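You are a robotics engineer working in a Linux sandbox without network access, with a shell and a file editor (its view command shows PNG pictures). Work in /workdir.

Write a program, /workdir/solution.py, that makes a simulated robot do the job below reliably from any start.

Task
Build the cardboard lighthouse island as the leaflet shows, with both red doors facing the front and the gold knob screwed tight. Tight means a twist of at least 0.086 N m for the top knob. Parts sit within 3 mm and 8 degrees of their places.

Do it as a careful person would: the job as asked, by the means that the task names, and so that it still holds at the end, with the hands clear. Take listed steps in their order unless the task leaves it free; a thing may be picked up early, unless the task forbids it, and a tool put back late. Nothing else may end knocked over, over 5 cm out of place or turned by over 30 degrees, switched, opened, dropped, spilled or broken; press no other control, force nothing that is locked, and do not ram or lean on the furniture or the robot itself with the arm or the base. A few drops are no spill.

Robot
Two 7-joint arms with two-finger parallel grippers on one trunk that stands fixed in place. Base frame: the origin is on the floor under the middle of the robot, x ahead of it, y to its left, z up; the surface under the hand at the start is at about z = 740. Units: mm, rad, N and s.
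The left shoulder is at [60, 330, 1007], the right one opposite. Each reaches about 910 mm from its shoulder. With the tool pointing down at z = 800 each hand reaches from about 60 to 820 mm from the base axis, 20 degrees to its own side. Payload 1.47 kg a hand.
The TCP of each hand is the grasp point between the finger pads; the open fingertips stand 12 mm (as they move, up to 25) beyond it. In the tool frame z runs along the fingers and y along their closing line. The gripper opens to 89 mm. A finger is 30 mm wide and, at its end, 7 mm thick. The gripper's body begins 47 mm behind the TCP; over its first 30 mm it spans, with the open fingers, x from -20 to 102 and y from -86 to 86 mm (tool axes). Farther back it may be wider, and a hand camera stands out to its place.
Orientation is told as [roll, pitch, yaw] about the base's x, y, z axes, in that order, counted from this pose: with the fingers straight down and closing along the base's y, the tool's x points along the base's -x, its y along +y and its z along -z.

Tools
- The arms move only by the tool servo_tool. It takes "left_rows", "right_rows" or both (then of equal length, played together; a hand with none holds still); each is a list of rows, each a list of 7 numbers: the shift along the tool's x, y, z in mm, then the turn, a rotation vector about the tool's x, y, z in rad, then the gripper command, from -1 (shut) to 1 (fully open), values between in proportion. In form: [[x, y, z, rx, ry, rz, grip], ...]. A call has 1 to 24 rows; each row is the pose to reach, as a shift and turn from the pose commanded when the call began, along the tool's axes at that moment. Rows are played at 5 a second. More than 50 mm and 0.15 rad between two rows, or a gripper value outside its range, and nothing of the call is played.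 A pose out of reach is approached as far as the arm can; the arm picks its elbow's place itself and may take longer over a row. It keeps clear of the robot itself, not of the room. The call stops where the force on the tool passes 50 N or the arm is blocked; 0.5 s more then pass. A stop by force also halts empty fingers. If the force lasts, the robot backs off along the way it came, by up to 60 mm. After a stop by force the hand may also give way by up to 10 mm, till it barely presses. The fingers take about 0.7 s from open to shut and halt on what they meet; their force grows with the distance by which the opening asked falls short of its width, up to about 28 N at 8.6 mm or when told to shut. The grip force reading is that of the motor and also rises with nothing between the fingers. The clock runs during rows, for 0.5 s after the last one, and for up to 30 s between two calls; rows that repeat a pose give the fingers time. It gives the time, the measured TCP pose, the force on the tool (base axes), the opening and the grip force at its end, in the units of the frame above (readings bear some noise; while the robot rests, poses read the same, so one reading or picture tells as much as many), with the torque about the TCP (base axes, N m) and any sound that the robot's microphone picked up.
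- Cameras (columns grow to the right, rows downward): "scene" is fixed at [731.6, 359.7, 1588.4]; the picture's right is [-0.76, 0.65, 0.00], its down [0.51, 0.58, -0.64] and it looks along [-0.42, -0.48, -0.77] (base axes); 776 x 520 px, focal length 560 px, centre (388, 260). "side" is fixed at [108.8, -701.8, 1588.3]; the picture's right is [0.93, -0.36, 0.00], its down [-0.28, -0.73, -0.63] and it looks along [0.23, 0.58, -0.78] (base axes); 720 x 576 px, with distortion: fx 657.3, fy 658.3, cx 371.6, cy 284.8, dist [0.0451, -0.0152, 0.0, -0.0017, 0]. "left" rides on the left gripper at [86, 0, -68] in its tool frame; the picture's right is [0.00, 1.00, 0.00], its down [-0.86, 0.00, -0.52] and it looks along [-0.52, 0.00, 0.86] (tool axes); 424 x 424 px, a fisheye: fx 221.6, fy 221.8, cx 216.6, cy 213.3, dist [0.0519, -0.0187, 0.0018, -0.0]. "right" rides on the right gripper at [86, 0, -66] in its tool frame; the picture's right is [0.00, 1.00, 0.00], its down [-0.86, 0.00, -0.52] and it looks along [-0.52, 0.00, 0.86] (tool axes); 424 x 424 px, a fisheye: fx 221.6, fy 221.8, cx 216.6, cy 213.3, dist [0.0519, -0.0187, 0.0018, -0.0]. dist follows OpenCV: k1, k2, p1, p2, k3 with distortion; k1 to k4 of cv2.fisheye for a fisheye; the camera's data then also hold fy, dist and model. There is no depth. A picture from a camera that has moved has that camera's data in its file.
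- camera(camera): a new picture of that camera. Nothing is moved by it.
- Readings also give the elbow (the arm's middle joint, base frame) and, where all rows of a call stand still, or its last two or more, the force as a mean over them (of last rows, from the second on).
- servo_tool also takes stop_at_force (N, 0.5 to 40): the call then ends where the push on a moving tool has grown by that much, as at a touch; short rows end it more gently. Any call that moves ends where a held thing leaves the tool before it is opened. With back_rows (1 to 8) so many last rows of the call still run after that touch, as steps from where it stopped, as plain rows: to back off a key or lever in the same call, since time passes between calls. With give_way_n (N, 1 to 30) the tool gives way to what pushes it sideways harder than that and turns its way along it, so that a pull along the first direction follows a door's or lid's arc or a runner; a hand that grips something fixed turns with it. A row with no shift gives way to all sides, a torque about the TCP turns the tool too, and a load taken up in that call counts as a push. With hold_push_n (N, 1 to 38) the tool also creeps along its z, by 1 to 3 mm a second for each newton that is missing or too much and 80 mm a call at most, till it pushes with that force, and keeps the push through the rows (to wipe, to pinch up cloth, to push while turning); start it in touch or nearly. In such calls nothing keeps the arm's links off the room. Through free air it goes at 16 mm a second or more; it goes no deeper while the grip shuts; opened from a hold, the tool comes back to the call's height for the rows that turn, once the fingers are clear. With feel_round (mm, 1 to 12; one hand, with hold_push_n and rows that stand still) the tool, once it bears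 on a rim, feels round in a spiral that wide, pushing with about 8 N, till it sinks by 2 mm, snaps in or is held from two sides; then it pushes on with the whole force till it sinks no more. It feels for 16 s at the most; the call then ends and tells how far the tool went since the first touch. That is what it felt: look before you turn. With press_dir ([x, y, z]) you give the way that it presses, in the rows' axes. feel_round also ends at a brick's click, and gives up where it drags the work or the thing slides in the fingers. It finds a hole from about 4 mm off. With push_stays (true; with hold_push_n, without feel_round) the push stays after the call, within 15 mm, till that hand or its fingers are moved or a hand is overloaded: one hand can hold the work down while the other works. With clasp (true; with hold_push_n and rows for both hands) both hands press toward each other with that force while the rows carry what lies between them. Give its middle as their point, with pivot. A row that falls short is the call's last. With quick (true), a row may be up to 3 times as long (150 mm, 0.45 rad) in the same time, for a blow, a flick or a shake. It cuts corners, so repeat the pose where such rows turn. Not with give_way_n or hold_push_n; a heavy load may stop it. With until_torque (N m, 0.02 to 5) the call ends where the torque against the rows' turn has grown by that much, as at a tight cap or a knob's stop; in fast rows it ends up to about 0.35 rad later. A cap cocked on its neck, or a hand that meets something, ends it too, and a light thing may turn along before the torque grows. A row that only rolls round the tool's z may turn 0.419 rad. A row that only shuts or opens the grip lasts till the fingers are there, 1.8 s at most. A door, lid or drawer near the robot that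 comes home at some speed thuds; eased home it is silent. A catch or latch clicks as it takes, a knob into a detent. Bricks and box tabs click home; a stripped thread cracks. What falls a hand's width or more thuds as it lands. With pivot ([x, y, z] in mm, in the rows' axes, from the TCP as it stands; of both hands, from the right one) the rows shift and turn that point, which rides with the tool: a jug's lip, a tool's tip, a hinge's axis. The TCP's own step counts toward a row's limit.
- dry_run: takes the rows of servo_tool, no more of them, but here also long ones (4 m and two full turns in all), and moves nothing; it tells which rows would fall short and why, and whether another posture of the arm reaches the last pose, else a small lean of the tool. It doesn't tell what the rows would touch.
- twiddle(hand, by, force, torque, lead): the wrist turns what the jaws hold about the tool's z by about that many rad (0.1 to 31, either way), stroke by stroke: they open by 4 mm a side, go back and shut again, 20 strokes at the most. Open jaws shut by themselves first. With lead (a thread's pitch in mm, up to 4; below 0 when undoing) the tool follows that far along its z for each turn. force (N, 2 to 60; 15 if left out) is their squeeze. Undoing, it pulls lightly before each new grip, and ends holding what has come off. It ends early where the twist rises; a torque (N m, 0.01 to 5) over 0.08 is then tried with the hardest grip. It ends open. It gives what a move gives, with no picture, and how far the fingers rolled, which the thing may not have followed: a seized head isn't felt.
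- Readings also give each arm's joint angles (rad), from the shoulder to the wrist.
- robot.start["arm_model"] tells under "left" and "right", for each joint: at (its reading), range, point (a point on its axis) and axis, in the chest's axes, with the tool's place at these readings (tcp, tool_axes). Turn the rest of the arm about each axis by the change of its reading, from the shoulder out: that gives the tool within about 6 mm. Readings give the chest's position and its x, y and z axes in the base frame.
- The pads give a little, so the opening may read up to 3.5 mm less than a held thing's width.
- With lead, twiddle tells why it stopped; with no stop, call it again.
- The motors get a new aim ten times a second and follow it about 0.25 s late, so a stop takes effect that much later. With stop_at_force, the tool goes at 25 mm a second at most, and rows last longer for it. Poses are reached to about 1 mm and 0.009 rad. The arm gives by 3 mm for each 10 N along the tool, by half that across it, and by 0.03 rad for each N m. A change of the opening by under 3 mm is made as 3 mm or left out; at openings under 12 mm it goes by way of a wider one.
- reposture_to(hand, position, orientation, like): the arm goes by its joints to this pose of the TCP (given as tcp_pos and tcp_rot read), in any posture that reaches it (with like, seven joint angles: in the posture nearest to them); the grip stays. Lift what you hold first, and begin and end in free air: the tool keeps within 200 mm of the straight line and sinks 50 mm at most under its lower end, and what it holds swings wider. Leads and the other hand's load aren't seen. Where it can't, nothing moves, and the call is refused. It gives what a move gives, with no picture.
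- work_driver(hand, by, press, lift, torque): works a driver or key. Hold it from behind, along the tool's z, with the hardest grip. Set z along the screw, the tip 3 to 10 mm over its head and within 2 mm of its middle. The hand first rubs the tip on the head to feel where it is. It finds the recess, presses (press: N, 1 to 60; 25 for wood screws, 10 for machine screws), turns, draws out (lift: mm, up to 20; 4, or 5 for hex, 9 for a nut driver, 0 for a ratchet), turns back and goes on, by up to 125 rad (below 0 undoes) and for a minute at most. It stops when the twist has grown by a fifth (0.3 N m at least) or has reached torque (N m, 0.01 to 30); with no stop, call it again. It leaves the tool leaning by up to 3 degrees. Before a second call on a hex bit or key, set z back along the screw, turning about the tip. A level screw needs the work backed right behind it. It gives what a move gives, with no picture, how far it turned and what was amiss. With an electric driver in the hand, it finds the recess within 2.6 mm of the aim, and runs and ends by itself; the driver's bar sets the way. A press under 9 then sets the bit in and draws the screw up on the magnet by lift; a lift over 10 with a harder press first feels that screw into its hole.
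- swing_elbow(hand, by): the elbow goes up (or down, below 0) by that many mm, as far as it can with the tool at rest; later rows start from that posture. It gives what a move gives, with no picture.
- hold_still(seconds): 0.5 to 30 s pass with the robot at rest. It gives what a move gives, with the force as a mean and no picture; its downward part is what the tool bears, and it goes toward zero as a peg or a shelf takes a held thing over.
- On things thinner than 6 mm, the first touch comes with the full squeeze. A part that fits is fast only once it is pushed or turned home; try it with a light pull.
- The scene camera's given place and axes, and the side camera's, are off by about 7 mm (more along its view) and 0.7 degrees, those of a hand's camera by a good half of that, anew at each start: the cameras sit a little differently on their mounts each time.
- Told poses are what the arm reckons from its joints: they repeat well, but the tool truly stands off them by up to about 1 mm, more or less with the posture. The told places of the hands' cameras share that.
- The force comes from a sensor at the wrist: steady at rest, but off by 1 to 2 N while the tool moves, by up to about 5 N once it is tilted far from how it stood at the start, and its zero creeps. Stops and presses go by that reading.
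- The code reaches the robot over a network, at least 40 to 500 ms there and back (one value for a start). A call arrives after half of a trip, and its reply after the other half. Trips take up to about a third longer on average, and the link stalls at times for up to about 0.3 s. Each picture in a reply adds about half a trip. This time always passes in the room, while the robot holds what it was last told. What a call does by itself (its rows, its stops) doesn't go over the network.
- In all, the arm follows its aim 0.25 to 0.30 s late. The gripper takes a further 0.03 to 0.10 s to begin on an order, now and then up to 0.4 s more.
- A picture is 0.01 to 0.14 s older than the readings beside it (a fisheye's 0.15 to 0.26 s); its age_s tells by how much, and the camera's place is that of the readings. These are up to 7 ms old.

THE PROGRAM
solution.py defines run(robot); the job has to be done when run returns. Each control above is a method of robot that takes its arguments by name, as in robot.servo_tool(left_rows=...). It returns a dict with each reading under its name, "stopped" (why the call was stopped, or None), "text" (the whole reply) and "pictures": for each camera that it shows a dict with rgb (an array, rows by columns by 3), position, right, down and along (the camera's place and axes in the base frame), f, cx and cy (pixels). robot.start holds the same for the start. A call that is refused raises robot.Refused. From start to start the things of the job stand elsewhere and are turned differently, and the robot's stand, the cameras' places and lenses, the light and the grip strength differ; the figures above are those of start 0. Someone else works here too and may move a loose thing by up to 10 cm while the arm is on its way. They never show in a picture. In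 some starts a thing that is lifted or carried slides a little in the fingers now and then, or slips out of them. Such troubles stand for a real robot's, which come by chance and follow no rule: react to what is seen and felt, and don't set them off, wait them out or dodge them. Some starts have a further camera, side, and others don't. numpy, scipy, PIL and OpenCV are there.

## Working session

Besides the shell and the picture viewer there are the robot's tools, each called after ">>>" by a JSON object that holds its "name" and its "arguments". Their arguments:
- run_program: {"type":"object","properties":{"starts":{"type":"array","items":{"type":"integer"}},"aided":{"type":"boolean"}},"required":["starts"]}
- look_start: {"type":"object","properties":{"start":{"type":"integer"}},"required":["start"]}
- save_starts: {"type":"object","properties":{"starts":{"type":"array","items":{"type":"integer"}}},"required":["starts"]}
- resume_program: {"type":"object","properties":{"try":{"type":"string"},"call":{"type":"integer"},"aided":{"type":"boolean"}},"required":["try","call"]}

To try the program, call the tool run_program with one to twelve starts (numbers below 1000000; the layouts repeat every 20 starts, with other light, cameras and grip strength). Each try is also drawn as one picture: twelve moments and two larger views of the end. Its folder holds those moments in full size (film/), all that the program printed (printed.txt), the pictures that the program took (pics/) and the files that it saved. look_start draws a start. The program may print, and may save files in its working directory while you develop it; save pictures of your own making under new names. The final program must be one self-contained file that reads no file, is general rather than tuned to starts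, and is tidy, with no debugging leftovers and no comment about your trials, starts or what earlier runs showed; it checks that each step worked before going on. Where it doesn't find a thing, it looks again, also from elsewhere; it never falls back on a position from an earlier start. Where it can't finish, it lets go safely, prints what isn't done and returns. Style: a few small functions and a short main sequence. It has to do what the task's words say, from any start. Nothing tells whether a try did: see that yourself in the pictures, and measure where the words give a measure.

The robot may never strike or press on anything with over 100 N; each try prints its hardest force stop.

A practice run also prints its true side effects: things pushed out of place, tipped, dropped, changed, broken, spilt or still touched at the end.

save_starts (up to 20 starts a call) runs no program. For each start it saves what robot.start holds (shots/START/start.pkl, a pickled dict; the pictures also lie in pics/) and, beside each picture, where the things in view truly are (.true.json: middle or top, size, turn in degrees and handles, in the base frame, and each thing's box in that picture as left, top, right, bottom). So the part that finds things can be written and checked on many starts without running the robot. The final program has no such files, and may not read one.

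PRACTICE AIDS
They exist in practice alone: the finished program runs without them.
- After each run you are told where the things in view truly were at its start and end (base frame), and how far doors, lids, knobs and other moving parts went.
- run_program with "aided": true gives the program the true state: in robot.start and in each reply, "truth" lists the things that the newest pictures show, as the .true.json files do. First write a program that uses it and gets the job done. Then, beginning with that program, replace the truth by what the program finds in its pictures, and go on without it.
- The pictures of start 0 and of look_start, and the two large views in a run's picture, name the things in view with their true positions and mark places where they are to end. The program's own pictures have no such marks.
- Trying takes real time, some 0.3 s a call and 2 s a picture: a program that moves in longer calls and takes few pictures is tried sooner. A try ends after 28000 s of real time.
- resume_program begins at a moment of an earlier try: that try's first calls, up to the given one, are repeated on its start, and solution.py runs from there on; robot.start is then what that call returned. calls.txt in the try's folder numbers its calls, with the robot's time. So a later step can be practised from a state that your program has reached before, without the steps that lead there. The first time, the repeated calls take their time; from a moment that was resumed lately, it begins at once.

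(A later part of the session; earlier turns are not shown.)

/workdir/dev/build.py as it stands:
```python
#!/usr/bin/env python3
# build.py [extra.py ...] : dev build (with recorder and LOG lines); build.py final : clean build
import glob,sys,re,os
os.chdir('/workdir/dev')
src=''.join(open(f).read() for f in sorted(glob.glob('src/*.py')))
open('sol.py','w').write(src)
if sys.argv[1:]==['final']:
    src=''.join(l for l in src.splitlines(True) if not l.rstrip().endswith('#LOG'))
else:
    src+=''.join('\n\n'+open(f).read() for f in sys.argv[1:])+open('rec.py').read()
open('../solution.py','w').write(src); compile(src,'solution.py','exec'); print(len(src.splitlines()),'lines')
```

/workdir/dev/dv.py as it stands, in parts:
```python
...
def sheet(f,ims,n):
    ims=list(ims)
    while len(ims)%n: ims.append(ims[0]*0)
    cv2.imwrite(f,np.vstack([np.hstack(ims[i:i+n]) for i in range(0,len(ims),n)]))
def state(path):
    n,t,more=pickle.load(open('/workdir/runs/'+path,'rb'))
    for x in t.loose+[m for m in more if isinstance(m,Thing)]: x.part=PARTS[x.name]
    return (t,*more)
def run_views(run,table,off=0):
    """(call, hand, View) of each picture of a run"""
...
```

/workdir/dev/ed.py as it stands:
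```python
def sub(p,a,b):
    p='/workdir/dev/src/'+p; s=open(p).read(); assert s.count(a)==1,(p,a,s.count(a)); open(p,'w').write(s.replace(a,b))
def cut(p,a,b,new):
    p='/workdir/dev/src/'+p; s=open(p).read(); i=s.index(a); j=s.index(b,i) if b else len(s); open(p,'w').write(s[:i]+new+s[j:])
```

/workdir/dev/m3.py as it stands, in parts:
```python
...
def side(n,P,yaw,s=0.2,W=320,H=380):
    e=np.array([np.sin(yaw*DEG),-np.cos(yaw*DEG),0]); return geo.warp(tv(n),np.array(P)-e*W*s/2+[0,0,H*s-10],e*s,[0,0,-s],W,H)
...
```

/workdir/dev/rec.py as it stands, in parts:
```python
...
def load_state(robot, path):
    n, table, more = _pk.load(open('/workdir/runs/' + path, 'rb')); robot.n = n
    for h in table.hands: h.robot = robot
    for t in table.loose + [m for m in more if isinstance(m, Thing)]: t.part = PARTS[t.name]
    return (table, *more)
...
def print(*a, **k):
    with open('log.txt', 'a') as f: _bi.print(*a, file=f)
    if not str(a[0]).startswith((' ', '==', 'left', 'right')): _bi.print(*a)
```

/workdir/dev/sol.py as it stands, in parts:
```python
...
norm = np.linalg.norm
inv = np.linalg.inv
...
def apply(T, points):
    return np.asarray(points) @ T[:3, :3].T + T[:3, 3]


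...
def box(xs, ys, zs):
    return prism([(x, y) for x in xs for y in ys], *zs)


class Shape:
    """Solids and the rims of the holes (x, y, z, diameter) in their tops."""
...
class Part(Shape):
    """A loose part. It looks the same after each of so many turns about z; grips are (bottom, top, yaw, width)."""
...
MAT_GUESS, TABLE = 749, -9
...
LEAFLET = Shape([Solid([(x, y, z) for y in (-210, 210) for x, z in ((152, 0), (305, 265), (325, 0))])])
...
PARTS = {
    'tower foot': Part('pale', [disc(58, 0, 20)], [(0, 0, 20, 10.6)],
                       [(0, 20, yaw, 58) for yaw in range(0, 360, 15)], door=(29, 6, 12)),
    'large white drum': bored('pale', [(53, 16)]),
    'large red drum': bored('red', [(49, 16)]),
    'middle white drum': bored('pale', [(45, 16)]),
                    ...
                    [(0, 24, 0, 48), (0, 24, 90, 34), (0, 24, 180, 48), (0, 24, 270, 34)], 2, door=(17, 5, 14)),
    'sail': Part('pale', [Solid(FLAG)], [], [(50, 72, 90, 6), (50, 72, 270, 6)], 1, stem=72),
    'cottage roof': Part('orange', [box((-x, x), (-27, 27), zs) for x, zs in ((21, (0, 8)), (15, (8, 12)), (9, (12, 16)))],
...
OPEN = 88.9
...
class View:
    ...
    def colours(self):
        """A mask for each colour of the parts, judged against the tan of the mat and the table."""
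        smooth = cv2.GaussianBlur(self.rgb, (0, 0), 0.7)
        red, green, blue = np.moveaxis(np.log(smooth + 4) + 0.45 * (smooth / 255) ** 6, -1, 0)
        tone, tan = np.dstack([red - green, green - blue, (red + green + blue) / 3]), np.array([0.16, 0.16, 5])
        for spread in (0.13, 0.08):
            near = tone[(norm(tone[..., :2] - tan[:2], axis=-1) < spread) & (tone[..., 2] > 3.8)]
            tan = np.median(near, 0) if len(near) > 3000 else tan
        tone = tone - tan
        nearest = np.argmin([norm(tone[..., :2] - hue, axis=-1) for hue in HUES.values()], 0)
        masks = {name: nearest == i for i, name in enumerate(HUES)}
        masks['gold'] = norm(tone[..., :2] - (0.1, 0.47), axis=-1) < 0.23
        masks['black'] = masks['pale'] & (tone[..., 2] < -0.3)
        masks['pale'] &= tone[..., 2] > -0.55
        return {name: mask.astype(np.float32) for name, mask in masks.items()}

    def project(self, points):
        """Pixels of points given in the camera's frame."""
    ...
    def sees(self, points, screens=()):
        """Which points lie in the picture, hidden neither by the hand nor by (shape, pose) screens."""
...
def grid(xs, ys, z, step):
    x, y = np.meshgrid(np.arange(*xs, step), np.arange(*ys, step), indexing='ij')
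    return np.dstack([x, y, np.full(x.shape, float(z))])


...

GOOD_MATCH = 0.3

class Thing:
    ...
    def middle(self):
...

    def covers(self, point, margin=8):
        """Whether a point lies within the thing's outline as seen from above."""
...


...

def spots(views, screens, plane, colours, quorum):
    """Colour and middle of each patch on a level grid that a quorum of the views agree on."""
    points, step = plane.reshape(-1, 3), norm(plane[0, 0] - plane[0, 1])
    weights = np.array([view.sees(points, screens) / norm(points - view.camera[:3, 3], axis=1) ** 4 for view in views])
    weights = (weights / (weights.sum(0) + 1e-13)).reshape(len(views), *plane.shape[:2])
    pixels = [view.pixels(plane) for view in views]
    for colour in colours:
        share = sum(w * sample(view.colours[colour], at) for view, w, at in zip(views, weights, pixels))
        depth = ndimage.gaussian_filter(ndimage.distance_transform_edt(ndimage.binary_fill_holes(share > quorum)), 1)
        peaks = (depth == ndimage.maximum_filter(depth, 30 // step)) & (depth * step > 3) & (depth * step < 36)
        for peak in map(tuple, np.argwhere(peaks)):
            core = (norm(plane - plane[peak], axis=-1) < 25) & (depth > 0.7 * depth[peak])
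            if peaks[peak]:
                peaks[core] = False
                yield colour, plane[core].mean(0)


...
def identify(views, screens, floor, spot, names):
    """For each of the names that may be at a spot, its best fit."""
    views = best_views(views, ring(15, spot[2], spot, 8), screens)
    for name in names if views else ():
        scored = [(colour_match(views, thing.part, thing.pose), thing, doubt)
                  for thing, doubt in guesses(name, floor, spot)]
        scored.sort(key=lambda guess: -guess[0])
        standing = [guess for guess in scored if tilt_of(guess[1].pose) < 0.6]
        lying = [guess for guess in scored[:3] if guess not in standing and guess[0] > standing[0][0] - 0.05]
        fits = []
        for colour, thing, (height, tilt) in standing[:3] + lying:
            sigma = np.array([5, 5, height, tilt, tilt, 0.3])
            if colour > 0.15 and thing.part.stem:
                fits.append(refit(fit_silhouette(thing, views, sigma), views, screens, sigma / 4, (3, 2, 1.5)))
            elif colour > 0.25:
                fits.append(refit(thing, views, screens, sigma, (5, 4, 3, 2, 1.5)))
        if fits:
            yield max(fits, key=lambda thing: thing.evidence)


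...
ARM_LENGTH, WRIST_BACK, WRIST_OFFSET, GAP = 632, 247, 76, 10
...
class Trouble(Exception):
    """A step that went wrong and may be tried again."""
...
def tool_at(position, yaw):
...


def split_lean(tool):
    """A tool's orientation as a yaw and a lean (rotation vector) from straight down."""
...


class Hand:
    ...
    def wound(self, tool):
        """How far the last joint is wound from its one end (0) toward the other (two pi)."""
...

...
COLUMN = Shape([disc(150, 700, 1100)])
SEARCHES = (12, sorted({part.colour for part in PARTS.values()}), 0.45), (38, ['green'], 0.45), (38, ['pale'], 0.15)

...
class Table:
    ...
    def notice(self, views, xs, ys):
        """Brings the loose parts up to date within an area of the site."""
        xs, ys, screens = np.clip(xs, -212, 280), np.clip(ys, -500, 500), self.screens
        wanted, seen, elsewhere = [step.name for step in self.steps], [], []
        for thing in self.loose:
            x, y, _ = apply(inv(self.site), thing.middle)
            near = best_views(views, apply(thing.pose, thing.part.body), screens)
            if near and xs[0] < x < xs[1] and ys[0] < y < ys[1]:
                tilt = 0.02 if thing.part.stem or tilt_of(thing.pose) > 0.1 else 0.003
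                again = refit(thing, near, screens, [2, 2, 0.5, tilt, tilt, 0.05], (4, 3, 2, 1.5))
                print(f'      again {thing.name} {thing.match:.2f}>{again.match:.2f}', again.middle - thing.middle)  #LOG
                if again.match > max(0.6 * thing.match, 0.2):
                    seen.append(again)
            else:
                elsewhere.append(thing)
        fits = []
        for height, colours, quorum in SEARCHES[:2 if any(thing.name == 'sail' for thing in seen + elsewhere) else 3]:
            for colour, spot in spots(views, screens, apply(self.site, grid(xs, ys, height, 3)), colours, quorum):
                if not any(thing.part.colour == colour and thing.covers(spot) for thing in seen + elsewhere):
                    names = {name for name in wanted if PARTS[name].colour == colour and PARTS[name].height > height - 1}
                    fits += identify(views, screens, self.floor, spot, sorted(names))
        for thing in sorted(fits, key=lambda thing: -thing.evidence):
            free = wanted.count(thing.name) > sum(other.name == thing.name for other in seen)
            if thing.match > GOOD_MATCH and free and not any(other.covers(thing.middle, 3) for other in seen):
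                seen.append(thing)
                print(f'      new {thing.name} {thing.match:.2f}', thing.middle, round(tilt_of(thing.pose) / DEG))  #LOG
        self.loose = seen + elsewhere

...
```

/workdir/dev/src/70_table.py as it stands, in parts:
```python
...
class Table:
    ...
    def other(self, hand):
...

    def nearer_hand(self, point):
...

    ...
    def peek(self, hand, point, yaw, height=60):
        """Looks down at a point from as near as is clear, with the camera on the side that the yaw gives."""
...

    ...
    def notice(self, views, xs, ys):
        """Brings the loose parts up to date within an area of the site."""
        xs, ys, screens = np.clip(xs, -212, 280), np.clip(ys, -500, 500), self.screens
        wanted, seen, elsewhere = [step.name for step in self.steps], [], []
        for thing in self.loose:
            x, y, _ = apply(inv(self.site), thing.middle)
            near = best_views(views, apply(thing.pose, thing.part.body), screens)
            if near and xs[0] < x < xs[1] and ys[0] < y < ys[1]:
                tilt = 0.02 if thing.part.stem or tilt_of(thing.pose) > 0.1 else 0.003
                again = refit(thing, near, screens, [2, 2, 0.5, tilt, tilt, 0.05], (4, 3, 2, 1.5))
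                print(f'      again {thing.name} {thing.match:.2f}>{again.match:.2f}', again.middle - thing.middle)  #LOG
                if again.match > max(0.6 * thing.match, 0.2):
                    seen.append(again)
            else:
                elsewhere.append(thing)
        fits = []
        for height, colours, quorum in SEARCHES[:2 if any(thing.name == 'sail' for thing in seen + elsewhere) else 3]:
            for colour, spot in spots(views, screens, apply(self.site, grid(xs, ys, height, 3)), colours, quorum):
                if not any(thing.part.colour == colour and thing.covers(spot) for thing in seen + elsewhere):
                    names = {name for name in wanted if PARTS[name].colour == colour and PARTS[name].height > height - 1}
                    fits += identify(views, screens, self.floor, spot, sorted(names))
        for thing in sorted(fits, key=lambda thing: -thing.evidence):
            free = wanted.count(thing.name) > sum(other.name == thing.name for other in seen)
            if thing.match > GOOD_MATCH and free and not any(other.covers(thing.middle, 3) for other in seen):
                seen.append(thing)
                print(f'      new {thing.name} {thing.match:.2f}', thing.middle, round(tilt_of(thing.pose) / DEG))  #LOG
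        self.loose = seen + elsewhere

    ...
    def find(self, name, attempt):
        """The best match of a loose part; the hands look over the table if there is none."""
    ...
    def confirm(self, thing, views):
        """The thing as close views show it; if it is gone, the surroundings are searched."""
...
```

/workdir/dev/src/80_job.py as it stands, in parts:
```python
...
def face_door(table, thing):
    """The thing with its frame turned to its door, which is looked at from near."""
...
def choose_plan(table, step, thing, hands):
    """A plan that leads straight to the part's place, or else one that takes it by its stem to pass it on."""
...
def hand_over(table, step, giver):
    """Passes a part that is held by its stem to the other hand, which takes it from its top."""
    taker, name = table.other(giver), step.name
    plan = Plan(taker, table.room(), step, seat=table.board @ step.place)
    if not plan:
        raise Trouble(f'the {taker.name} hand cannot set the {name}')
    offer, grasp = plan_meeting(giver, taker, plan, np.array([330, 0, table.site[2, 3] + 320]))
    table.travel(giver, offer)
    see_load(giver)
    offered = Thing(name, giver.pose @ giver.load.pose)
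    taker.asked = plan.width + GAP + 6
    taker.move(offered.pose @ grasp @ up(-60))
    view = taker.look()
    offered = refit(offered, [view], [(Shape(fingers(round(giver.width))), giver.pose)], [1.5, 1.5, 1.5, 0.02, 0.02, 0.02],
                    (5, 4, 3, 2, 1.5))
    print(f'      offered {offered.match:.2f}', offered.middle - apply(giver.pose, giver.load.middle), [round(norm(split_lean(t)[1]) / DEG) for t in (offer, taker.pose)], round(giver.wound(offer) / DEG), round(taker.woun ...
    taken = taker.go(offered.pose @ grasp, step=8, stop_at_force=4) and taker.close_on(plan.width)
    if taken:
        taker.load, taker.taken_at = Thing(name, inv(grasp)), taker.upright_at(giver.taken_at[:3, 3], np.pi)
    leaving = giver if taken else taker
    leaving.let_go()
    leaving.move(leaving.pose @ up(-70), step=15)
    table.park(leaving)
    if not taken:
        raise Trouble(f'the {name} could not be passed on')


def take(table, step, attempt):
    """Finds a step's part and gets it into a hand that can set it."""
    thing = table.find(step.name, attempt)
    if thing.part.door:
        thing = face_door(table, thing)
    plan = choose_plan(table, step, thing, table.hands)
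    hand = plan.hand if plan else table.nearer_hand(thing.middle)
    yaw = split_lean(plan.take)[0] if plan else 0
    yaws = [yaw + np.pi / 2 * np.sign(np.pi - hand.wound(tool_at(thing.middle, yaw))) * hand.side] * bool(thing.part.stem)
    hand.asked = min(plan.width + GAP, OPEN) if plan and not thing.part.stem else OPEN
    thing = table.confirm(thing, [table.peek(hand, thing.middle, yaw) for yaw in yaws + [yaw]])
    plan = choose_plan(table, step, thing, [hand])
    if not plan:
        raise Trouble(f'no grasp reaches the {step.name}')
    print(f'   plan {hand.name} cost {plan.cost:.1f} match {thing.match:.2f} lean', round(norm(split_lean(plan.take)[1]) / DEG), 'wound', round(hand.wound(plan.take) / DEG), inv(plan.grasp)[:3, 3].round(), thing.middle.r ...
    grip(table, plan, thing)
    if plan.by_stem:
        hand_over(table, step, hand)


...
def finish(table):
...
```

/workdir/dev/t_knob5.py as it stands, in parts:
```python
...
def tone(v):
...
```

View /workdir/v/a.png

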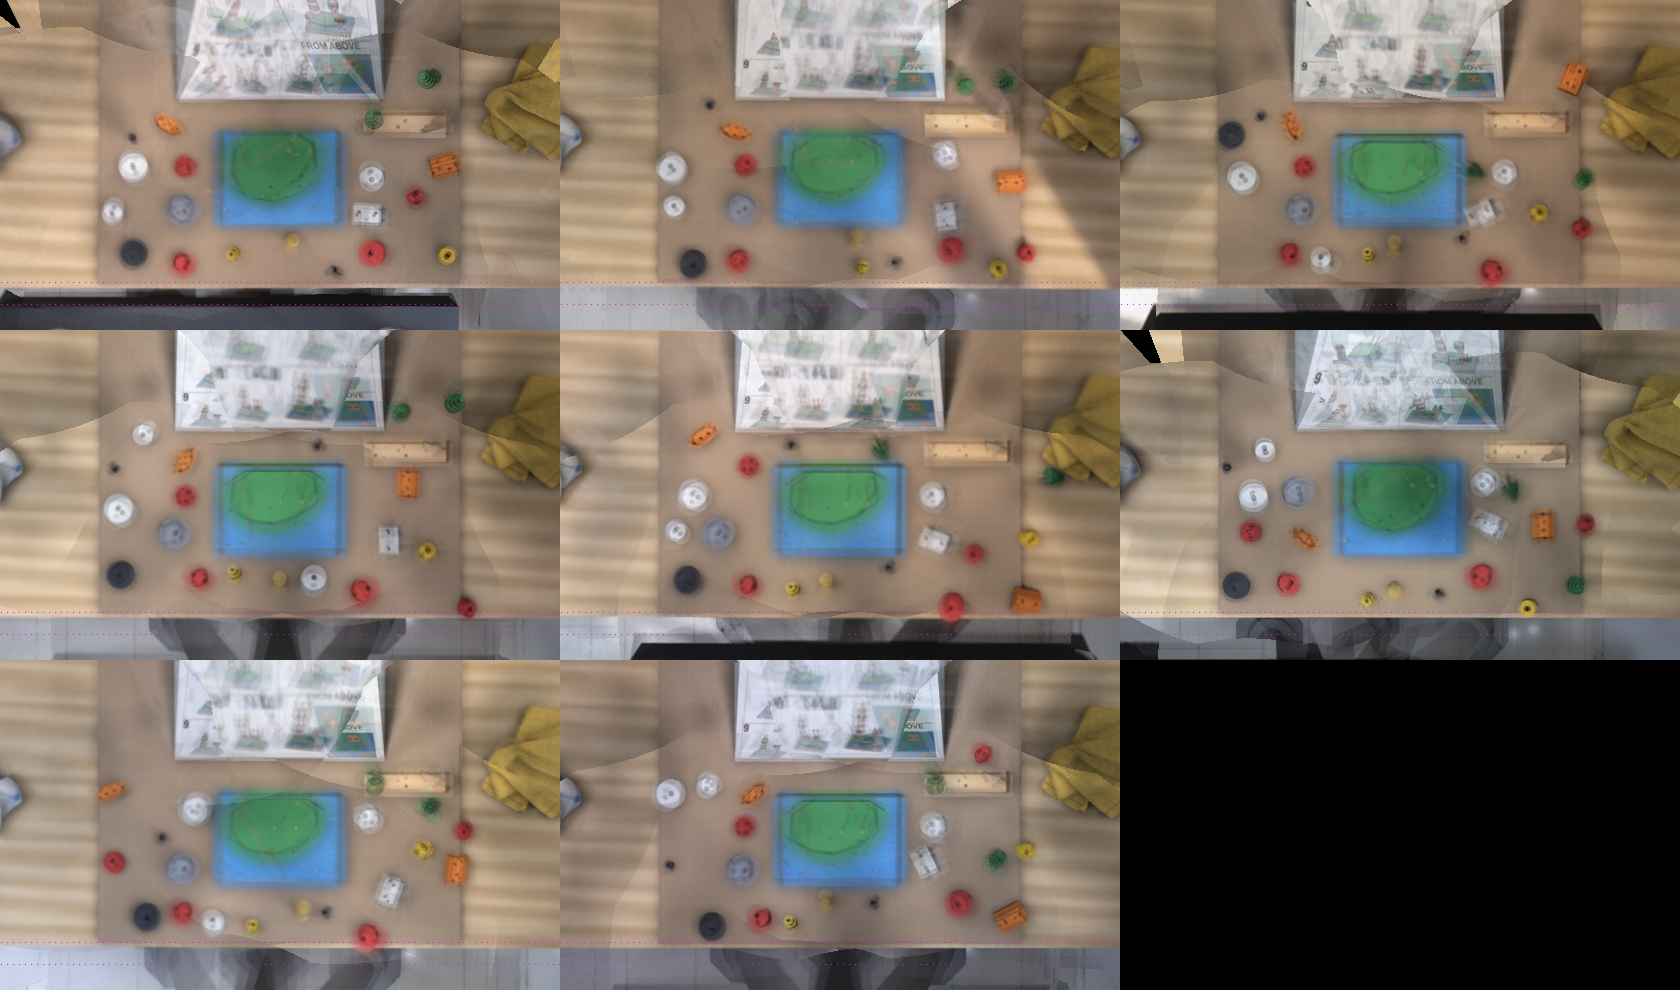

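```bash
cd /workdir/dev; cat > e1.py <<'E'
from ed import *
sub('30_view.py',"""        masks['black'] = masks['pale'] & (tone[..., 2] < -0.3)
        masks['pale'] &= tone[..., 2] > -0.55
""","""        masks['black'] = masks['pale'] & (tone[..., 2] < -0.3)
        masks['grey'] = masks['pale'] & (abs(tone[..., 2] + 0.2) < 0.75)
        masks['cream'] = (masks['pale'] | masks['tan']) & (tone[..., :2].sum(-1) < -0.1) & (tone[..., 2] > -0.55)
        masks['pale'] &= tone[..., 2] > -0.55
""")
sub('20_kit.py',"'tower foot': Part('pale',","'tower foot': Part('grey',")
sub('20_kit.py',"'sail': Part('pale',","'sail': Part('cream',")
sub('20_kit.py',"""
HULL =""","""CLUTTER = Shape(LEAFLET.solids + [box((-2000, -215), (-2000, 2000), (-50, TABLE))])

HULL =""")
cut('40_find.py','def spots(','    weights = (weights /','''def spots(views, screens, site, plane, colours, quorum):
    """Colour and middle of each patch on a level grid that a quorum of the views agree on.

    What is seen against the leaflet or against the floor beyond the table's edge doesn't count."""
    def weight(view):
        rays = points - view.camera[:3, 3]
        behind = points + rays * (site[2, 3] + TABLE - 1 - points[:, 2:]) / np.minimum(rays[:, 2:], -1)
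        return (view.sees(points, screens) & view.sees(behind, [(CLUTTER, site)])) / norm(rays, axis=1) ** 4

    points, step = plane.reshape(-1, 3), norm(plane[0, 0] - plane[0, 1])
    weights = np.array([weight(view) for view in views])
''')
sub('70_table.py',"""SEARCHES = (12, sorted({part.colour for part in PARTS.values()}), 0.45), (38, ['green'], 0.45), (38, ['pale'], 0.15)""",
"""SEARCHES = (12, sorted({part.colour for part in PARTS.values()}), 0.45), (38, ['green'], 0.45), (38, ['cream'], 0.15)""")
sub('70_table.py',"wanted, seen, elsewhere = [step.name for step in self.steps], [], []","wanted, seen, elsewhere, fits = [step.name for step in self.steps], [], [], []")
sub('70_table.py',"""                if again.match > max(0.6 * thing.match, 0.2):
                    seen.append(again)
""","""                (seen if again.match > max(0.7 * thing.match, GOOD_MATCH) else fits).append(again)
""")
cut('70_table.py',"        fits = []\n        for height","        for thing in sorted(fits","""        for height, colours, quorum in SEARCHES:
            missing = [name for name in sorted(set(wanted)) if PARTS[name].height >= height
                       and wanted.count(name) > sum(thing.name == name for thing in seen)]
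            colours = [colour for colour in colours if any(PARTS[name].colour == colour for name in missing)]
            plane = apply(self.site, grid(xs, ys, height, 3))
            for colour, spot in spots(views, screens, self.site, plane, colours, quorum):
                if not any(thing.covers(spot) for thing in seen + elsewhere):
                    names = [name for name in missing if PARTS[name].colour == colour]
                    fits += identify(views, screens, self.floor, spot, names)
""")
sub('40_find.py',"GOOD_MATCH = 0.3","GOOD_MATCH = 0.25")
E
python3 e1.py; python3 build.py; cat t_plan.py; cat > t5.py <<'E'
from dv import *
import sol
t,=state('020_start3/state_20.pkl')
V=run_views('020_start3',t); Vd={i:v for i,h,v in V}
ims=[]
for i in (44,329,331,335,337,18):
    v=Vd[i]; im=v.rgb.clip(0,255).astype(np.uint8)[:,:,::-1]; ims+= [im,np.dstack([v.colours['cream'],v.colours['grey'],v.colours['pale']]).astype(np.uint8)*255]
sheet('/workdir/v/a.png',ims,4)
t,=state('020_start3/state_6.pkl')
sail=max([x for x in t.loose if x.name=='sail'],key=lambda x:x.match)
t0=time.time()
t.notice([Vd[329],Vd[331]], *np.add.outer(apply(inv(t.site), sail.middle)[:2], (-90, 90))); print(time.time()-t0)
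t.loose=[x for x in t.loose if x.name!='sail']
t.notice([Vd[329],Vd[331]], *np.add.outer(apply(inv(t.site), sail.middle)[:2], (-90, 90))); print(time.time()-t0)
t.loose=[x for x in t.loose if x.name!='sail']
t.notice([Vd[333],Vd[335],Vd[337]], *np.add.outer(apply(inv(t.site), sail.middle)[:2], (-170, 170))); print(time.time()-t0)
E
python3 t5.py
```

```text
1447 lines
import sys; sys.path.insert(0,'/workdir/dev')
from dv import *
import io,contextlib
class R: pass
for s in map(int,sys.argv[1:]):
    r=R(); r.start=pickle.load(open(f'/workdir/shots/{s}/start.pkl','rb'))
    board,views=survey(s); t=Table(r); t.site=t.board=frame(board[:3,3]); t0=time.time(); T=truth(s)
    with contextlib.redirect_stdout(io.StringIO()): t.notice(views,(-300,300),(-500,500))
    names=[x.name for x in t.loose]
    print('==',s,len(t.loose),round(time.time()-t0),'missing',[st.name for st in t.steps if names.count(st.name)<sum(q.name==st.name for q in t.steps)])
    for th in t.loose:
        c=apply(th.pose,(0,0,th.part.height/2)); q=min(T,key=lambda q:norm(q['centre']-c))
        if th.name in('sail',) or th.match<.42 or th.name not in ('boat','buoy','gold knob') and (q['name']!=th.name or norm(c-q['centre'])>2.5 or abs(tilt_of(th.pose)/DEG-q['tilt'])>4):
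            print('   ',th.name,round(th.match,2),*((apply(inv(t.site),th.pose[:3,3]),turn_of(th.pose)/DEG) if th.name=='sail' else (q['name'],c-q['centre'],round(tilt_of(th.pose)/DEG),q['tilt'])))
    for st in t.steps:
        if st.name in [x.name for x in t.loose]:
            th=t.find(st.name,0)
            if st.name in ('fir tree','sail') or tilt_of(th.pose)>.1:
                p=choose_plan(t,st,th,t.hands)
                if not p: print('    NO PLAN',st.name,round(tilt_of(th.pose)/DEG))
                elif p.by_stem:
                    g=p.hand; k=t.other(g); g.load=Thing(th.name,inv(p.grasp)); g.width=6; t0=time.time()
                    q=Plan(k,t.room(th),st,seat=t.board@st.place); print('       ',g.load.pose[:3,3],g.load.pose[:3,2],inv(q.grasp)[:3,3],inv(q.grasp)[:3,2]); o,gr=plan_meeting(g,k,q,np.array([330,0,1069.])); tk=o@g.load.pose@gr
                    print('    stem',g.name,round(p.cost,1),round(norm(split_lean(p.take)[1])/DEG),g.load.pose[:3,3],g.load.pose[:3,2],'meet',[round(norm(split_lean(x)[1])/DEG) for x in (o,tk)],round(g.wound(o)/DEG),round(k.wound(tk)/DEG),round(time.time()-t0,1)); g.load=None
            t.loose.remove(th)
        t.model=t.model.joined(PARTS[st.name],st.place)
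      again cottage roof 0.55>0.46 [ 0.48 -0.99 -0.48]
      again sail 0.52>0.41 [ 0.49 -1.11  0.34]
      new fir tree 0.54 [ 465.33 -419.28  772.97] 2
0.2837941646575928
      again cottage roof 0.46>0.46 [ 0.01 -0.05 -0.17]
      new fir tree 0.54 [ 465.33 -419.28  772.97] 2
      new sail 0.40 [ 574.38 -375.85  799.32] 2
0.8791635036468506
      again cottage roof 0.46>0.56 [-0.09  1.04  1.55]
      again fir tree 0.54>0.57 [-0.09  0.28 -0.79]
      again fir tree 0.54>0.57 [-0.09  0.28 -0.79]
      again fir tree 0.70>0.49 [-2.1   0.88  0.48]
      again fir tree 0.61>0.56 [0.23 1.36 0.13]
      new sail 0.36 [ 574.24 -377.35  796.63] 2
2.0118746757507324
```

View /workdir/v/a.png

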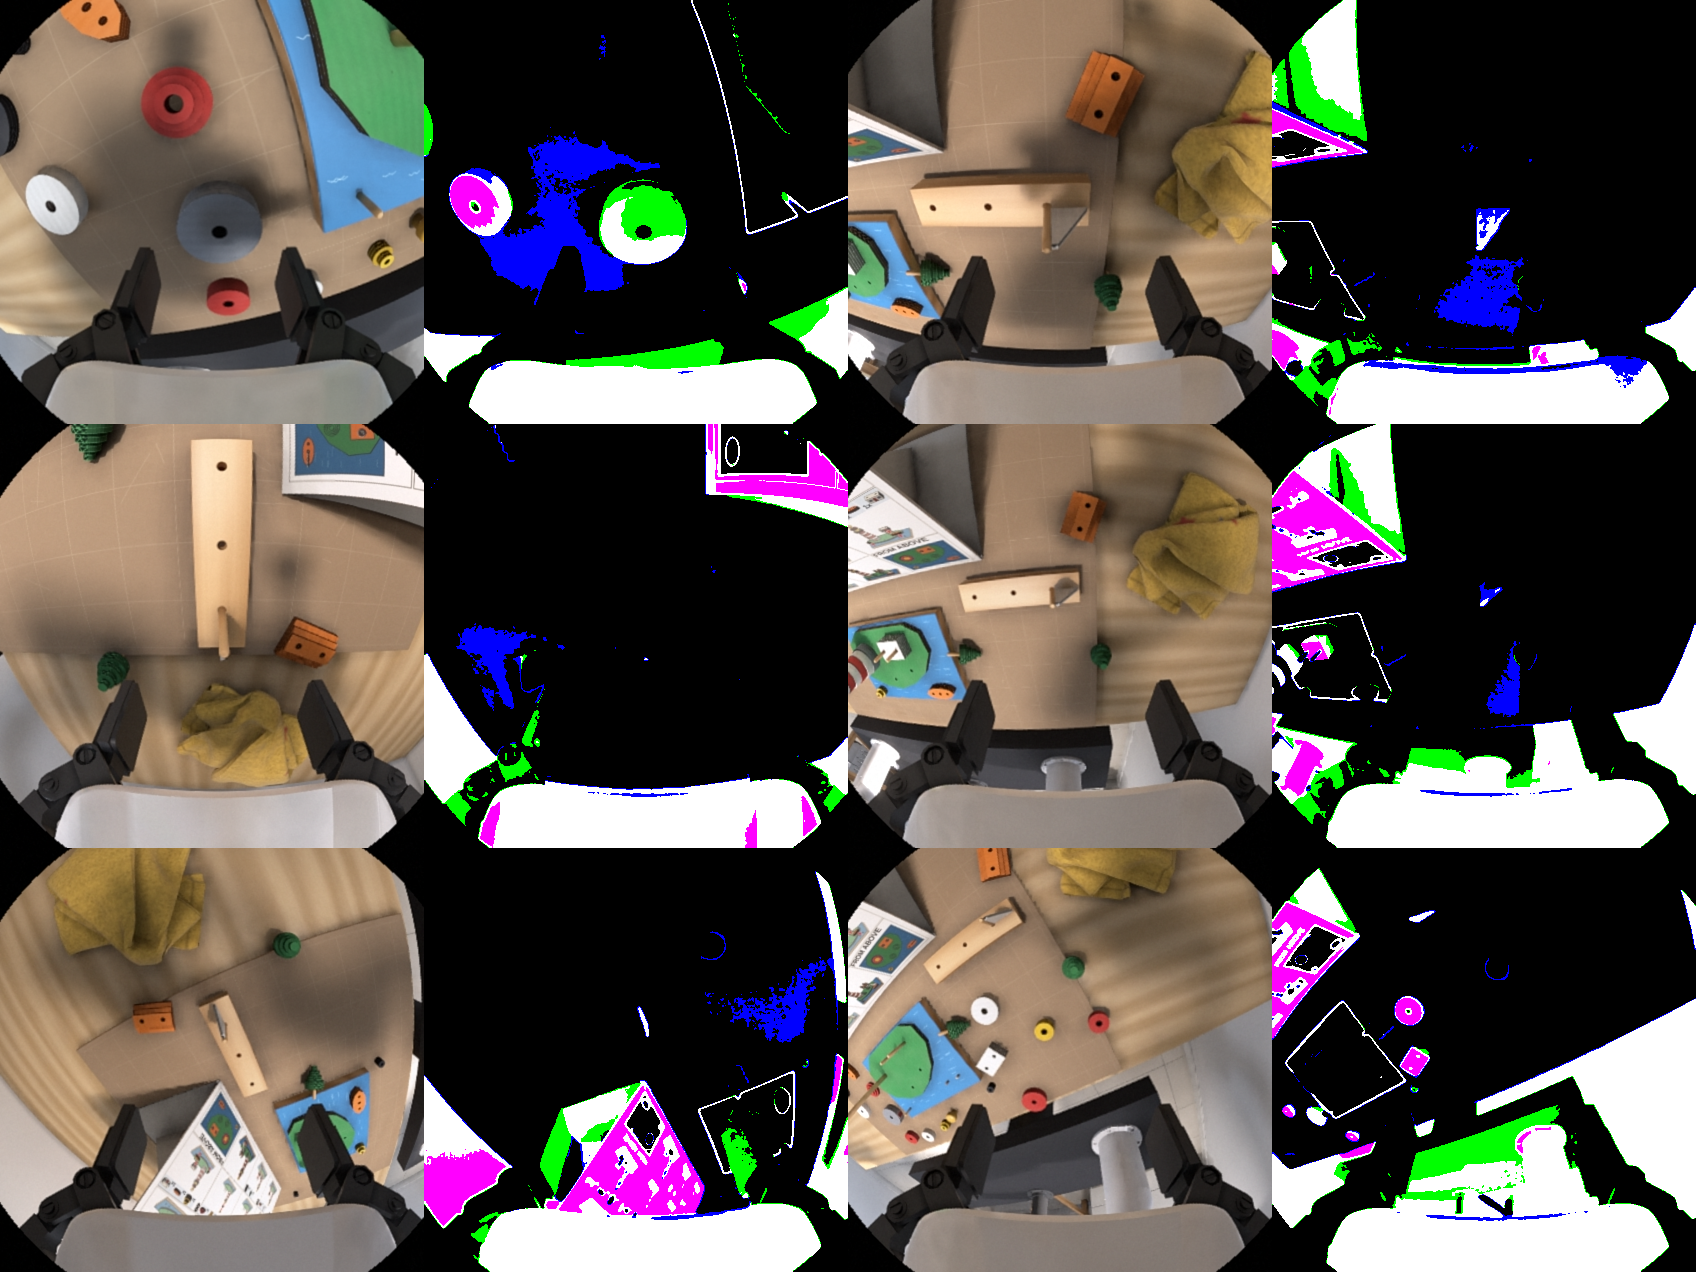

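```bash
cd /workdir/dev; cat > e1.py <<'E'
from ed import *
sub('70_table.py',"""            if thing.match > GOOD_MATCH and free and not any(other.covers(thing.middle, 3) for other in seen):""",
"""            if thing.match > GOOD_MATCH and free and not any(other.covers(thing.middle, 3) for other in seen + elsewhere):""")
cut('80_job.py','def take(','    if not plan:\n        raise Trouble(f\'no grasp','''def look_closely(table, step, thing):
    """The thing as the hand that is to take it sees it, from where it will come and, if it is slim, from the side."""
    plan = choose_plan(table, step, thing, table.hands)
    hand = plan.hand if plan else table.nearer_hand(thing.middle)
    yaws = [split_lean(plan.take)[0] if plan else 0]
    if thing.part.stem:
        yaws.insert(0, yaws[0] + np.pi / 2 * hand.side * np.sign(np.pi - hand.wound(tool_at(thing.middle, yaws[0]))))
    hand.asked = min(plan.width + GAP, OPEN) if plan and not thing.part.stem else OPEN
    return table.confirm(thing, [table.peek(hand, thing.middle, yaw) for yaw in yaws]), [hand]


def take(table, step, attempt):
    """Finds a step's part and gets it into a hand that can set it."""
    thing = table.find(step.name, attempt)
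    thing, hands = (face_door(table, thing), table.hands) if thing.part.door else look_closely(table, step, thing)
    plan = choose_plan(table, step, thing, hands)
''')
sub('80_job.py',"print(f'   plan {hand.name} cost","hand = plan.hand  #LOG\n    print(f'   plan {hand.name} cost")
sub('80_job.py',"hand_over(table, step, hand)","hand_over(table, step, plan.hand)")
E
python3 e1.py; cat > x.py <<'E'
def run(robot):
    table,=load_state(robot,'020_start3/state_6.pkl'); table.loose=[t for t in table.loose if t.middle[0]>280]; finish(table)
E
python3 build.py x.py; python3 t_plan.py 0 1 3 4 10 11 12 14 19 2>&1 | cut -c1-170
```

```text
1456 lines
== 0 20 13 missing []
    sail 0.61 [ 110.62 -300.32    6.62] [ 1.76 -0.85 -3.51]
    tower roof 0.4 tower roof [-0.37  0.29  0.52] 0 0
== 1 20 16 missing []
    sail 0.46 [ 108.04 -300.89    6.4 ] [1.56 1.84 2.34]
== 3 20 21 missing []
    sail 0.45 [ 108.21 -301.28    6.45] [ 0.5   0.54 -1.05]
        [-5.63  0.   21.87] [0.87 0.   0.5 ] [ 6.73  0.   42.71] [-0.26  0.   -0.97]
    stem right 1.5 6 [-5.63  0.   21.87] [0.87 0.   0.5 ] meet [60, 47] 137 166 0.2
== 4 20 14 missing []
    sail 0.49 [ 109.31 -301.06    4.87] [ 1.41  0.72 -0.86]
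== 10 20 16 missing []
    sail 0.42 [ 109.61 -301.      5.54] [ 1.28  0.46 -1.02]
    chimney pot 0.36 chimney pot [-0.9   0.27 -0.41] 0 0
== 11 20 19 missing []
    lantern drum 0.58 lantern drum [ 0.44 -1.05 -2.71] 21 21
    fir tree 0.5 fir tree [ 1.67 -1.43 -1.89] 115 113
    sail 0.44 [ 109.02 -300.62    4.14] [2.14 2.26 3.67]
    cottage roof 0.35 cottage roof [2.68 0.07 4.49] 20 14
    chimney pot 0.49 chimney pot [-0.31  0.36  2.51] 5 0
        [ 3.37  0.   14.37] [0.87 0.   0.5 ] [ 6.73  0.   42.71] [-0.26  0.   -0.97]
    stem right 0.5 5 [ 3.37  0.   14.37] [0.87 0.   0.5 ] meet [60, 46] 137 153 0.2
        [-5.63  0.   21.87] [0.87 0.   0.5 ] [ 2.27  0.   44.21] [ 0.26  0.   -0.97]
    stem left 2.7 10 [-5.63  0.   21.87] [0.87 0.   0.5 ] meet [60, 60] 168 239 0.4
== 12 20 14 missing []
    sail 0.58 [ 108.91 -299.58    7.8 ] [ 1.9   0.19 -1.72]
        [ 2.72  0.   21.94] [0.97 0.   0.26] [ 0.    0.   48.09] [-0.  0. -1.]
    stem right 1.7 13 [ 2.72  0.   21.94] [0.97 0.   0.26] meet [60, 45] 137 185 0.4
== 14 20 14 missing []
    sail 0.58 [ 109.21 -300.92    6.66] [ 1.42  0.84 -2.37]
== 19 20 13 missing []
    sail 0.51 [ 108.8  -300.69    5.89] [ 1.69  1.12 -1.83]
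```

>>> {"name": "resume_program", "arguments": {"try": "020_start3", "call": 327}}

```text
start 3: the program crashed; ended at 1142 s after 151 calls; force stops 0; side effects: lighthouse tree1 is still touched; picture: runs/021_start3/film.png
truly, at the start (base frame, mm): tower foot middle [405.0, 140.0, 759.0], turned -20.0 degrees; large white drum middle [468.0, 255.0, 757.0], turned -95.0 degrees; large red drum middle [283.0, -238.0, 757.0], turned -137.0 degrees; middle white drum middle [476.0, -268.0, 757.0], turned 163.0 degrees; middle red drum middle [320.0, 162.0, 757.0], turned -15.0 degrees; small white drum middle [305.0, 91.0, 757.0], turned 78.0 degrees; small red drum middle [370.0, -414.0, 757.0], turned -139.0 degrees; gallery disc middle [552.0, 278.0, 755.0], turned -76.0 degrees; lantern drum middle [400.0, -333.0, 759.0], turned -86.0 degrees; tower roof middle [490.0, 135.0, 757.0], turned -90.0 degrees; cottage middle [399.0, -224.0, 761.0], turned 114.0 degrees; cottage roof middle [661.0, -400.0, 757.0], turned -22.0 degrees; chimney pot middle [588.0, 220.0, 757.0], turned 116.0 degrees; chimney pot middle [348.0, -179.0, 757.0], turned 165.0 degrees; fir tree middle [481.0, -201.0, 765.0], turned -29.0 degrees; fir tree middle [465.0, -418.0, 768.0], turned 17.0 degrees
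truly, at the end (base frame, mm): tower foot middle [496.0, 9.0, 791.0], turned -89.0 degrees; large white drum middle [496.0, 8.0, 809.0], turned -107.0 degrees; large red drum middle [497.0, 9.0, 825.0], turned -100.0 degrees; middle white drum middle [497.0, 9.0, 841.0], turned -150.0 degrees; middle red drum middle [497.0, 9.0, 857.0], turned -29.0 degrees; small white drum middle [496.0, 8.0, 873.0], turned 70.0 degrees; small red drum middle [496.0, 8.0, 889.0], turned -32.0 degrees; gallery disc middle [496.0, 9.0, 903.0], turned -103.0 degrees; lantern drum middle [496.0, 9.0, 919.0], turned -30.0 degrees; tower roof middle [496.0, 9.0, 937.0], turned -94.0 degrees; cottage middle [520.0, -89.0, 793.0], turned -89.0 degrees; cottage roof middle [520.0, -89.0, 813.0], turned -89.0 degrees; chimney pot middle [588.0, 220.0, 757.0], turned 116.0 degrees; chimney pot middle [348.0, -179.0, 757.0], turned 165.0 degrees; fir tree middle [491.0, -47.0, 797.0], turned 63.0 degrees; fir tree middle [400.0, -302.0, 824.0], turned 170.0 degrees
Trying again: the fir tree is not at its place.
Trying again: the right hand didn't arrive (out of reach).
Trying again: the fir tree is no longer where it was.
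Trying again: the fir tree cannot be set as it is held.
Traceback (most recent call last):
  File "solution.py", line 1381, in build
    push_on(table, step, hand, line_up(table, step, hand))
                               ~~~~~~~^^^^^^^^^^^^^^^^^^^
  File "solution.py", line 1273, in line_up
    raise Trouble(f'the {step.name} cannot be set as it is held')
<run_path>.Trouble: the fir tree cannot be set as it is held

During handling of the above exception, another exception occurred:

Traceback (most recent call last):
  File "solution.py", line 1436, in run
    _run(_Rec(robot))
    ~~~~^^^^^^^^^^^^^
  File "solution.py", line 1418, in run
    table,=load_state(robot,'020_start3/state_6.pkl'); table.loose=[t for t in table.loose if t.middle[0]>280]; finish(table)
                                                                                                                ~~~~~~^^^^^^^
  File "solution.py", line 1410, in finish
    build(table, table.steps[0])
    ~~~~~^^^^^^^^^^^^^^^^^^^^^^^
  File "solution.py", line 1394, in build
    recover(table, trouble, keep_load=False)
    ~~~~~~~^^^^^^^^^^^^^^^^^^^^^^^^^^^^^^^^^
  File "solution.py", line 1365, in recover
    set_down(table, hand)
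    ~~~~~~~~^^^^^^^^^^^^^
  File "solution.py", line 1349, in set_down
    table.travel(hand, up(45) @ hand.taken_at)
    ~~~~~~~~~~~~^^^^^^^^^^^^^^^^^^^^^^^^^^^^^^
  File "solution.py", line 1034, in travel
    hand.move(*[hand.within_reach(up(z - pose[2, 3]) @ pose) for pose, z in zip(poses, heights)], goal)
    ~~~~~~~~~^^^^^^^^^^^^^^^^^^^^^^^^^^^^^^^^^^^^^^^^^^^^^^^^^^^^^^^^^^^^^^^^^^^^^^^^^^^^^^^^^^^^^^^^^^
  File "solution.py", line 761, in move
    raise Trouble(f"the {self.name} hand didn't arrive ({self.reply['stopped'] or 'out of reach'})")
<run_path>.Trouble: the left hand didn't arrive (out of reach)
```

```bash
cd /workdir/runs/021_start3; cat log.txt | cut -c1-200; cat states.txt | tr '\n' ';'
```

```text
== sail 327 844
      again cottage roof 0.55>0.44 [ 0.36 -1.02 -0.18]
      again sail 0.52>0.43 [ 0.66 -1.4   0.26]
   plan right cost -0.1 match 0.43 lean 1 wound 91 [ 0.  0. 79.] [ 574.7 -375.   799.9] tilt 1
      grip 6 6.0 26.9 [0.3, -0.3, 0.2]
      held 0.49/0.51 [ 0.9  1.  -0.1  0.7  0.1] [ 1.   0.9 -2.9  3.6  0.2] 6.0
      board 0.76 n 743 [0.32 0.84 1.58] [2.19 3.12 1.22]
      push left 14.7 lowest -1.0 of 16 [0.94 0.61] [0.2, -0.7, 6.5]
      push left 14.5 lowest -1.0 of 16 [1.94 0.31] [0.4, -1.6, 6.7]
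      push left 14.4 lowest -1.0 of 16 [1.04 2.21] [-0.2, -0.8, 6.7]
      push left -1.5 lowest -1.0 of 16 [-1.16  0.61] [1.1, -0.2, -0.1]
      board 0.77 n 812 [-0.55 -0.01  1.58] [ 2.12  3.14 -0.82]
      seated 0.00 [-0.53  0.45  2.58] [0.39 0.26 2.45] None
      board 0.72 n 1213 [-0.83  0.44  1.76] [-2.05  0.52  0.04]
      seated 0.65 [-2.42  0.27  1.26] [2.45 0.38 4.08] None
== cottage roof 356 889
      again cottage roof 0.44>0.58 [-0.08  0.12  1.12]
   plan right cost 1.3 match 0.58 lean 0 wound 195 [ 0.  0. 25.] [ 661.3 -401.5  757.8] tilt 0
      grip 42 41.1 13.0 [0.6, -0.3, -0.1]
      held 0.66/0.66 [-0.5  1.1  0.8 -1.1 -0.4] [-0.7  1.2  1.  -1.3 -0.4] 41.1
      board 0.69 n 837 [ 0.51 -0.77  1.84] [ 0.8  -2.56 -0.38]
      push left -0.5 lowest -1.0 of 28 [0.33 0.34] [0.1, 2.0, 1.3]
      board 0.71 n 1055 [ 0.33 -0.06  1.62] [-0.85 -1.42  0.33]
      seated 0.57 [ 0.45 -0.38  0.32] [ 0.15 -0.26  0.28] None
== fir tree 370 914
      again fir tree 0.70>0.43 [-2.22  0.19  1.44]
      new fir tree 0.44 [ 479.36 -204.79  765.39] 113
   plan right cost 1.5 match 0.44 lean 7 wound 309 [-6.  0. 22.] [ 479.4 -204.8  765.4] tilt 113
      grip 6 5.7 26.9 [0.7, -0.4, -0.1]
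      held 0.73/0.73 [-0.5  0.9  0.1 -1.8  0.3] [-0.6  0.8 -0.2 -3.   0.4] 5.7
      offered 0.22 [ 0.08 -0.92 -1.32] [60, 49] 137 160
      grip 32 30.7 9.8 [0.2, 0.4, 0.0]
      held 0.24/0.42 [-0.7  1.1  0.   0.2 -0. ] [-6.4  0.6  0.4 -3.3 -2.4] 30.4
      board 0.59 n 1079 [-0.54  2.4  -0.09] [ 0.98  0.83 -1.54]
      held 0.44/0.48 [-0.3 -0.1  0.4  0.4  0.1] [ 0.8 -0.1 -0.8  4.2  0.2] 30.4
      board 0.59 n 1083 [ 0.05 -0.12  0.43] [ 2.28 -0.12  1.21]
      push left 9.2 lowest -1.0 of 12 [ 0.76 -0.77] [-0.3, 0.2, 5.3]
      push left 8.4 lowest -1.0 of 12 [ 1.86 -0.07] [-2.0, 2.5, 6.0]
      push left 7.8 lowest -1.0 of 12 [1.06 0.83] [-1.0, 2.6, 6.4]
      push left 7.2 lowest -1.0 of 12 [-1.14  0.53] [-1.5, 1.7, 6.2]
      push left 7.2 lowest -1.0 of 12 [-1.04 -0.97] [-1.8, 1.8, 6.2]
      push left 6.5 lowest -1.0 of 12 [ 0.76 -1.37] [-0.5, 0.5, 5.4]
      board 0.60 n 1400 [ 0.18 -0.18  0.34] [ 2.62  0.17 -1.38]
      seated 0.00 [ 0.44 -0.45 -0.48] [-0.31 -0.71  0.2 ] None
      board 0.61 n 1609 [ 0.18 -0.49 -0.95] [-0.64 -4.5   2.18]
      seated 0.05 [ 0.36 -0.31  1.73] [-0.17 -1.05  0.2 ] None
      board 0.67 n 1602 [-0.09 -0.1   0.11] [-2.45  2.73  1.52]
      seated 0.00 [-0.11  0.54  2.75] [ 0.23  0.1  -0.  ] None
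Trying again: the fir tree is not at its place.
      again fir tree 0.61>0.60 [-0.03  1.15  0.43]
   plan right cost 0.6 match 0.60 lean 15 wound 176 [ 7.  0. 43.] [ 464.9 -419.3  772. ] tilt 0
      grip 32 31.2 11.2 [0.8, -1.0, 0.1]
      held 0.58/0.58 [-1.3  1.   1.2  0.1 -0. ] [-1.8  1.1  1.7 -0.1 -0.1] 31.2
      board 0.61 n 894 [-0.97 -1.88  0.72] [-2.    0.06 -2.16]
Trying again: the right hand didn't arrive (out of reach).
      again fir tree 0.50>0.00 [ 0.04 -0.49 -0.18]
      new fir tree 0.46 [ 498.82 -438.73  755.92] 114
      again fir tree 0.46>0.53 [ 0.65  0.36 -0.33]
Trying again: the fir tree is no longer where it was.
      again fir tree 0.53>0.49 [-0.35 -0.2   0.56]
   plan right cost 0.4 match 0.49 lean 6 wound 186 [ 3.  0. 17.] [ 499.1 -438.6  756.1] tilt 115
      grip 6 6.0 26.9 [0.4, -0.1, -0.3]
      held 0.73/0.73 [-1.1  1.1  0.8  0.1 -0.1] [-1.3  1.1  1.1  0.2 -0.1] 6.0
      offered 0.25 [-0.49 -0.34 -1.27] [60, 45] 137 148
      grip 32 31.7 12.9 [-0.2, -0.3, 0.4]
      held 0.28/0.50 [-0.3  1.2 -0.1 -0.2 -0.3] [-4.2  0.7 -0.8  0.7 -4.2] 31.2
      board 0.59 n 1088 [0.23 2.54 0.44] [ 2.45  1.56 -0.75]
Trying again: the fir tree cannot be set as it is held.
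6 327;5 356;4 370;
```

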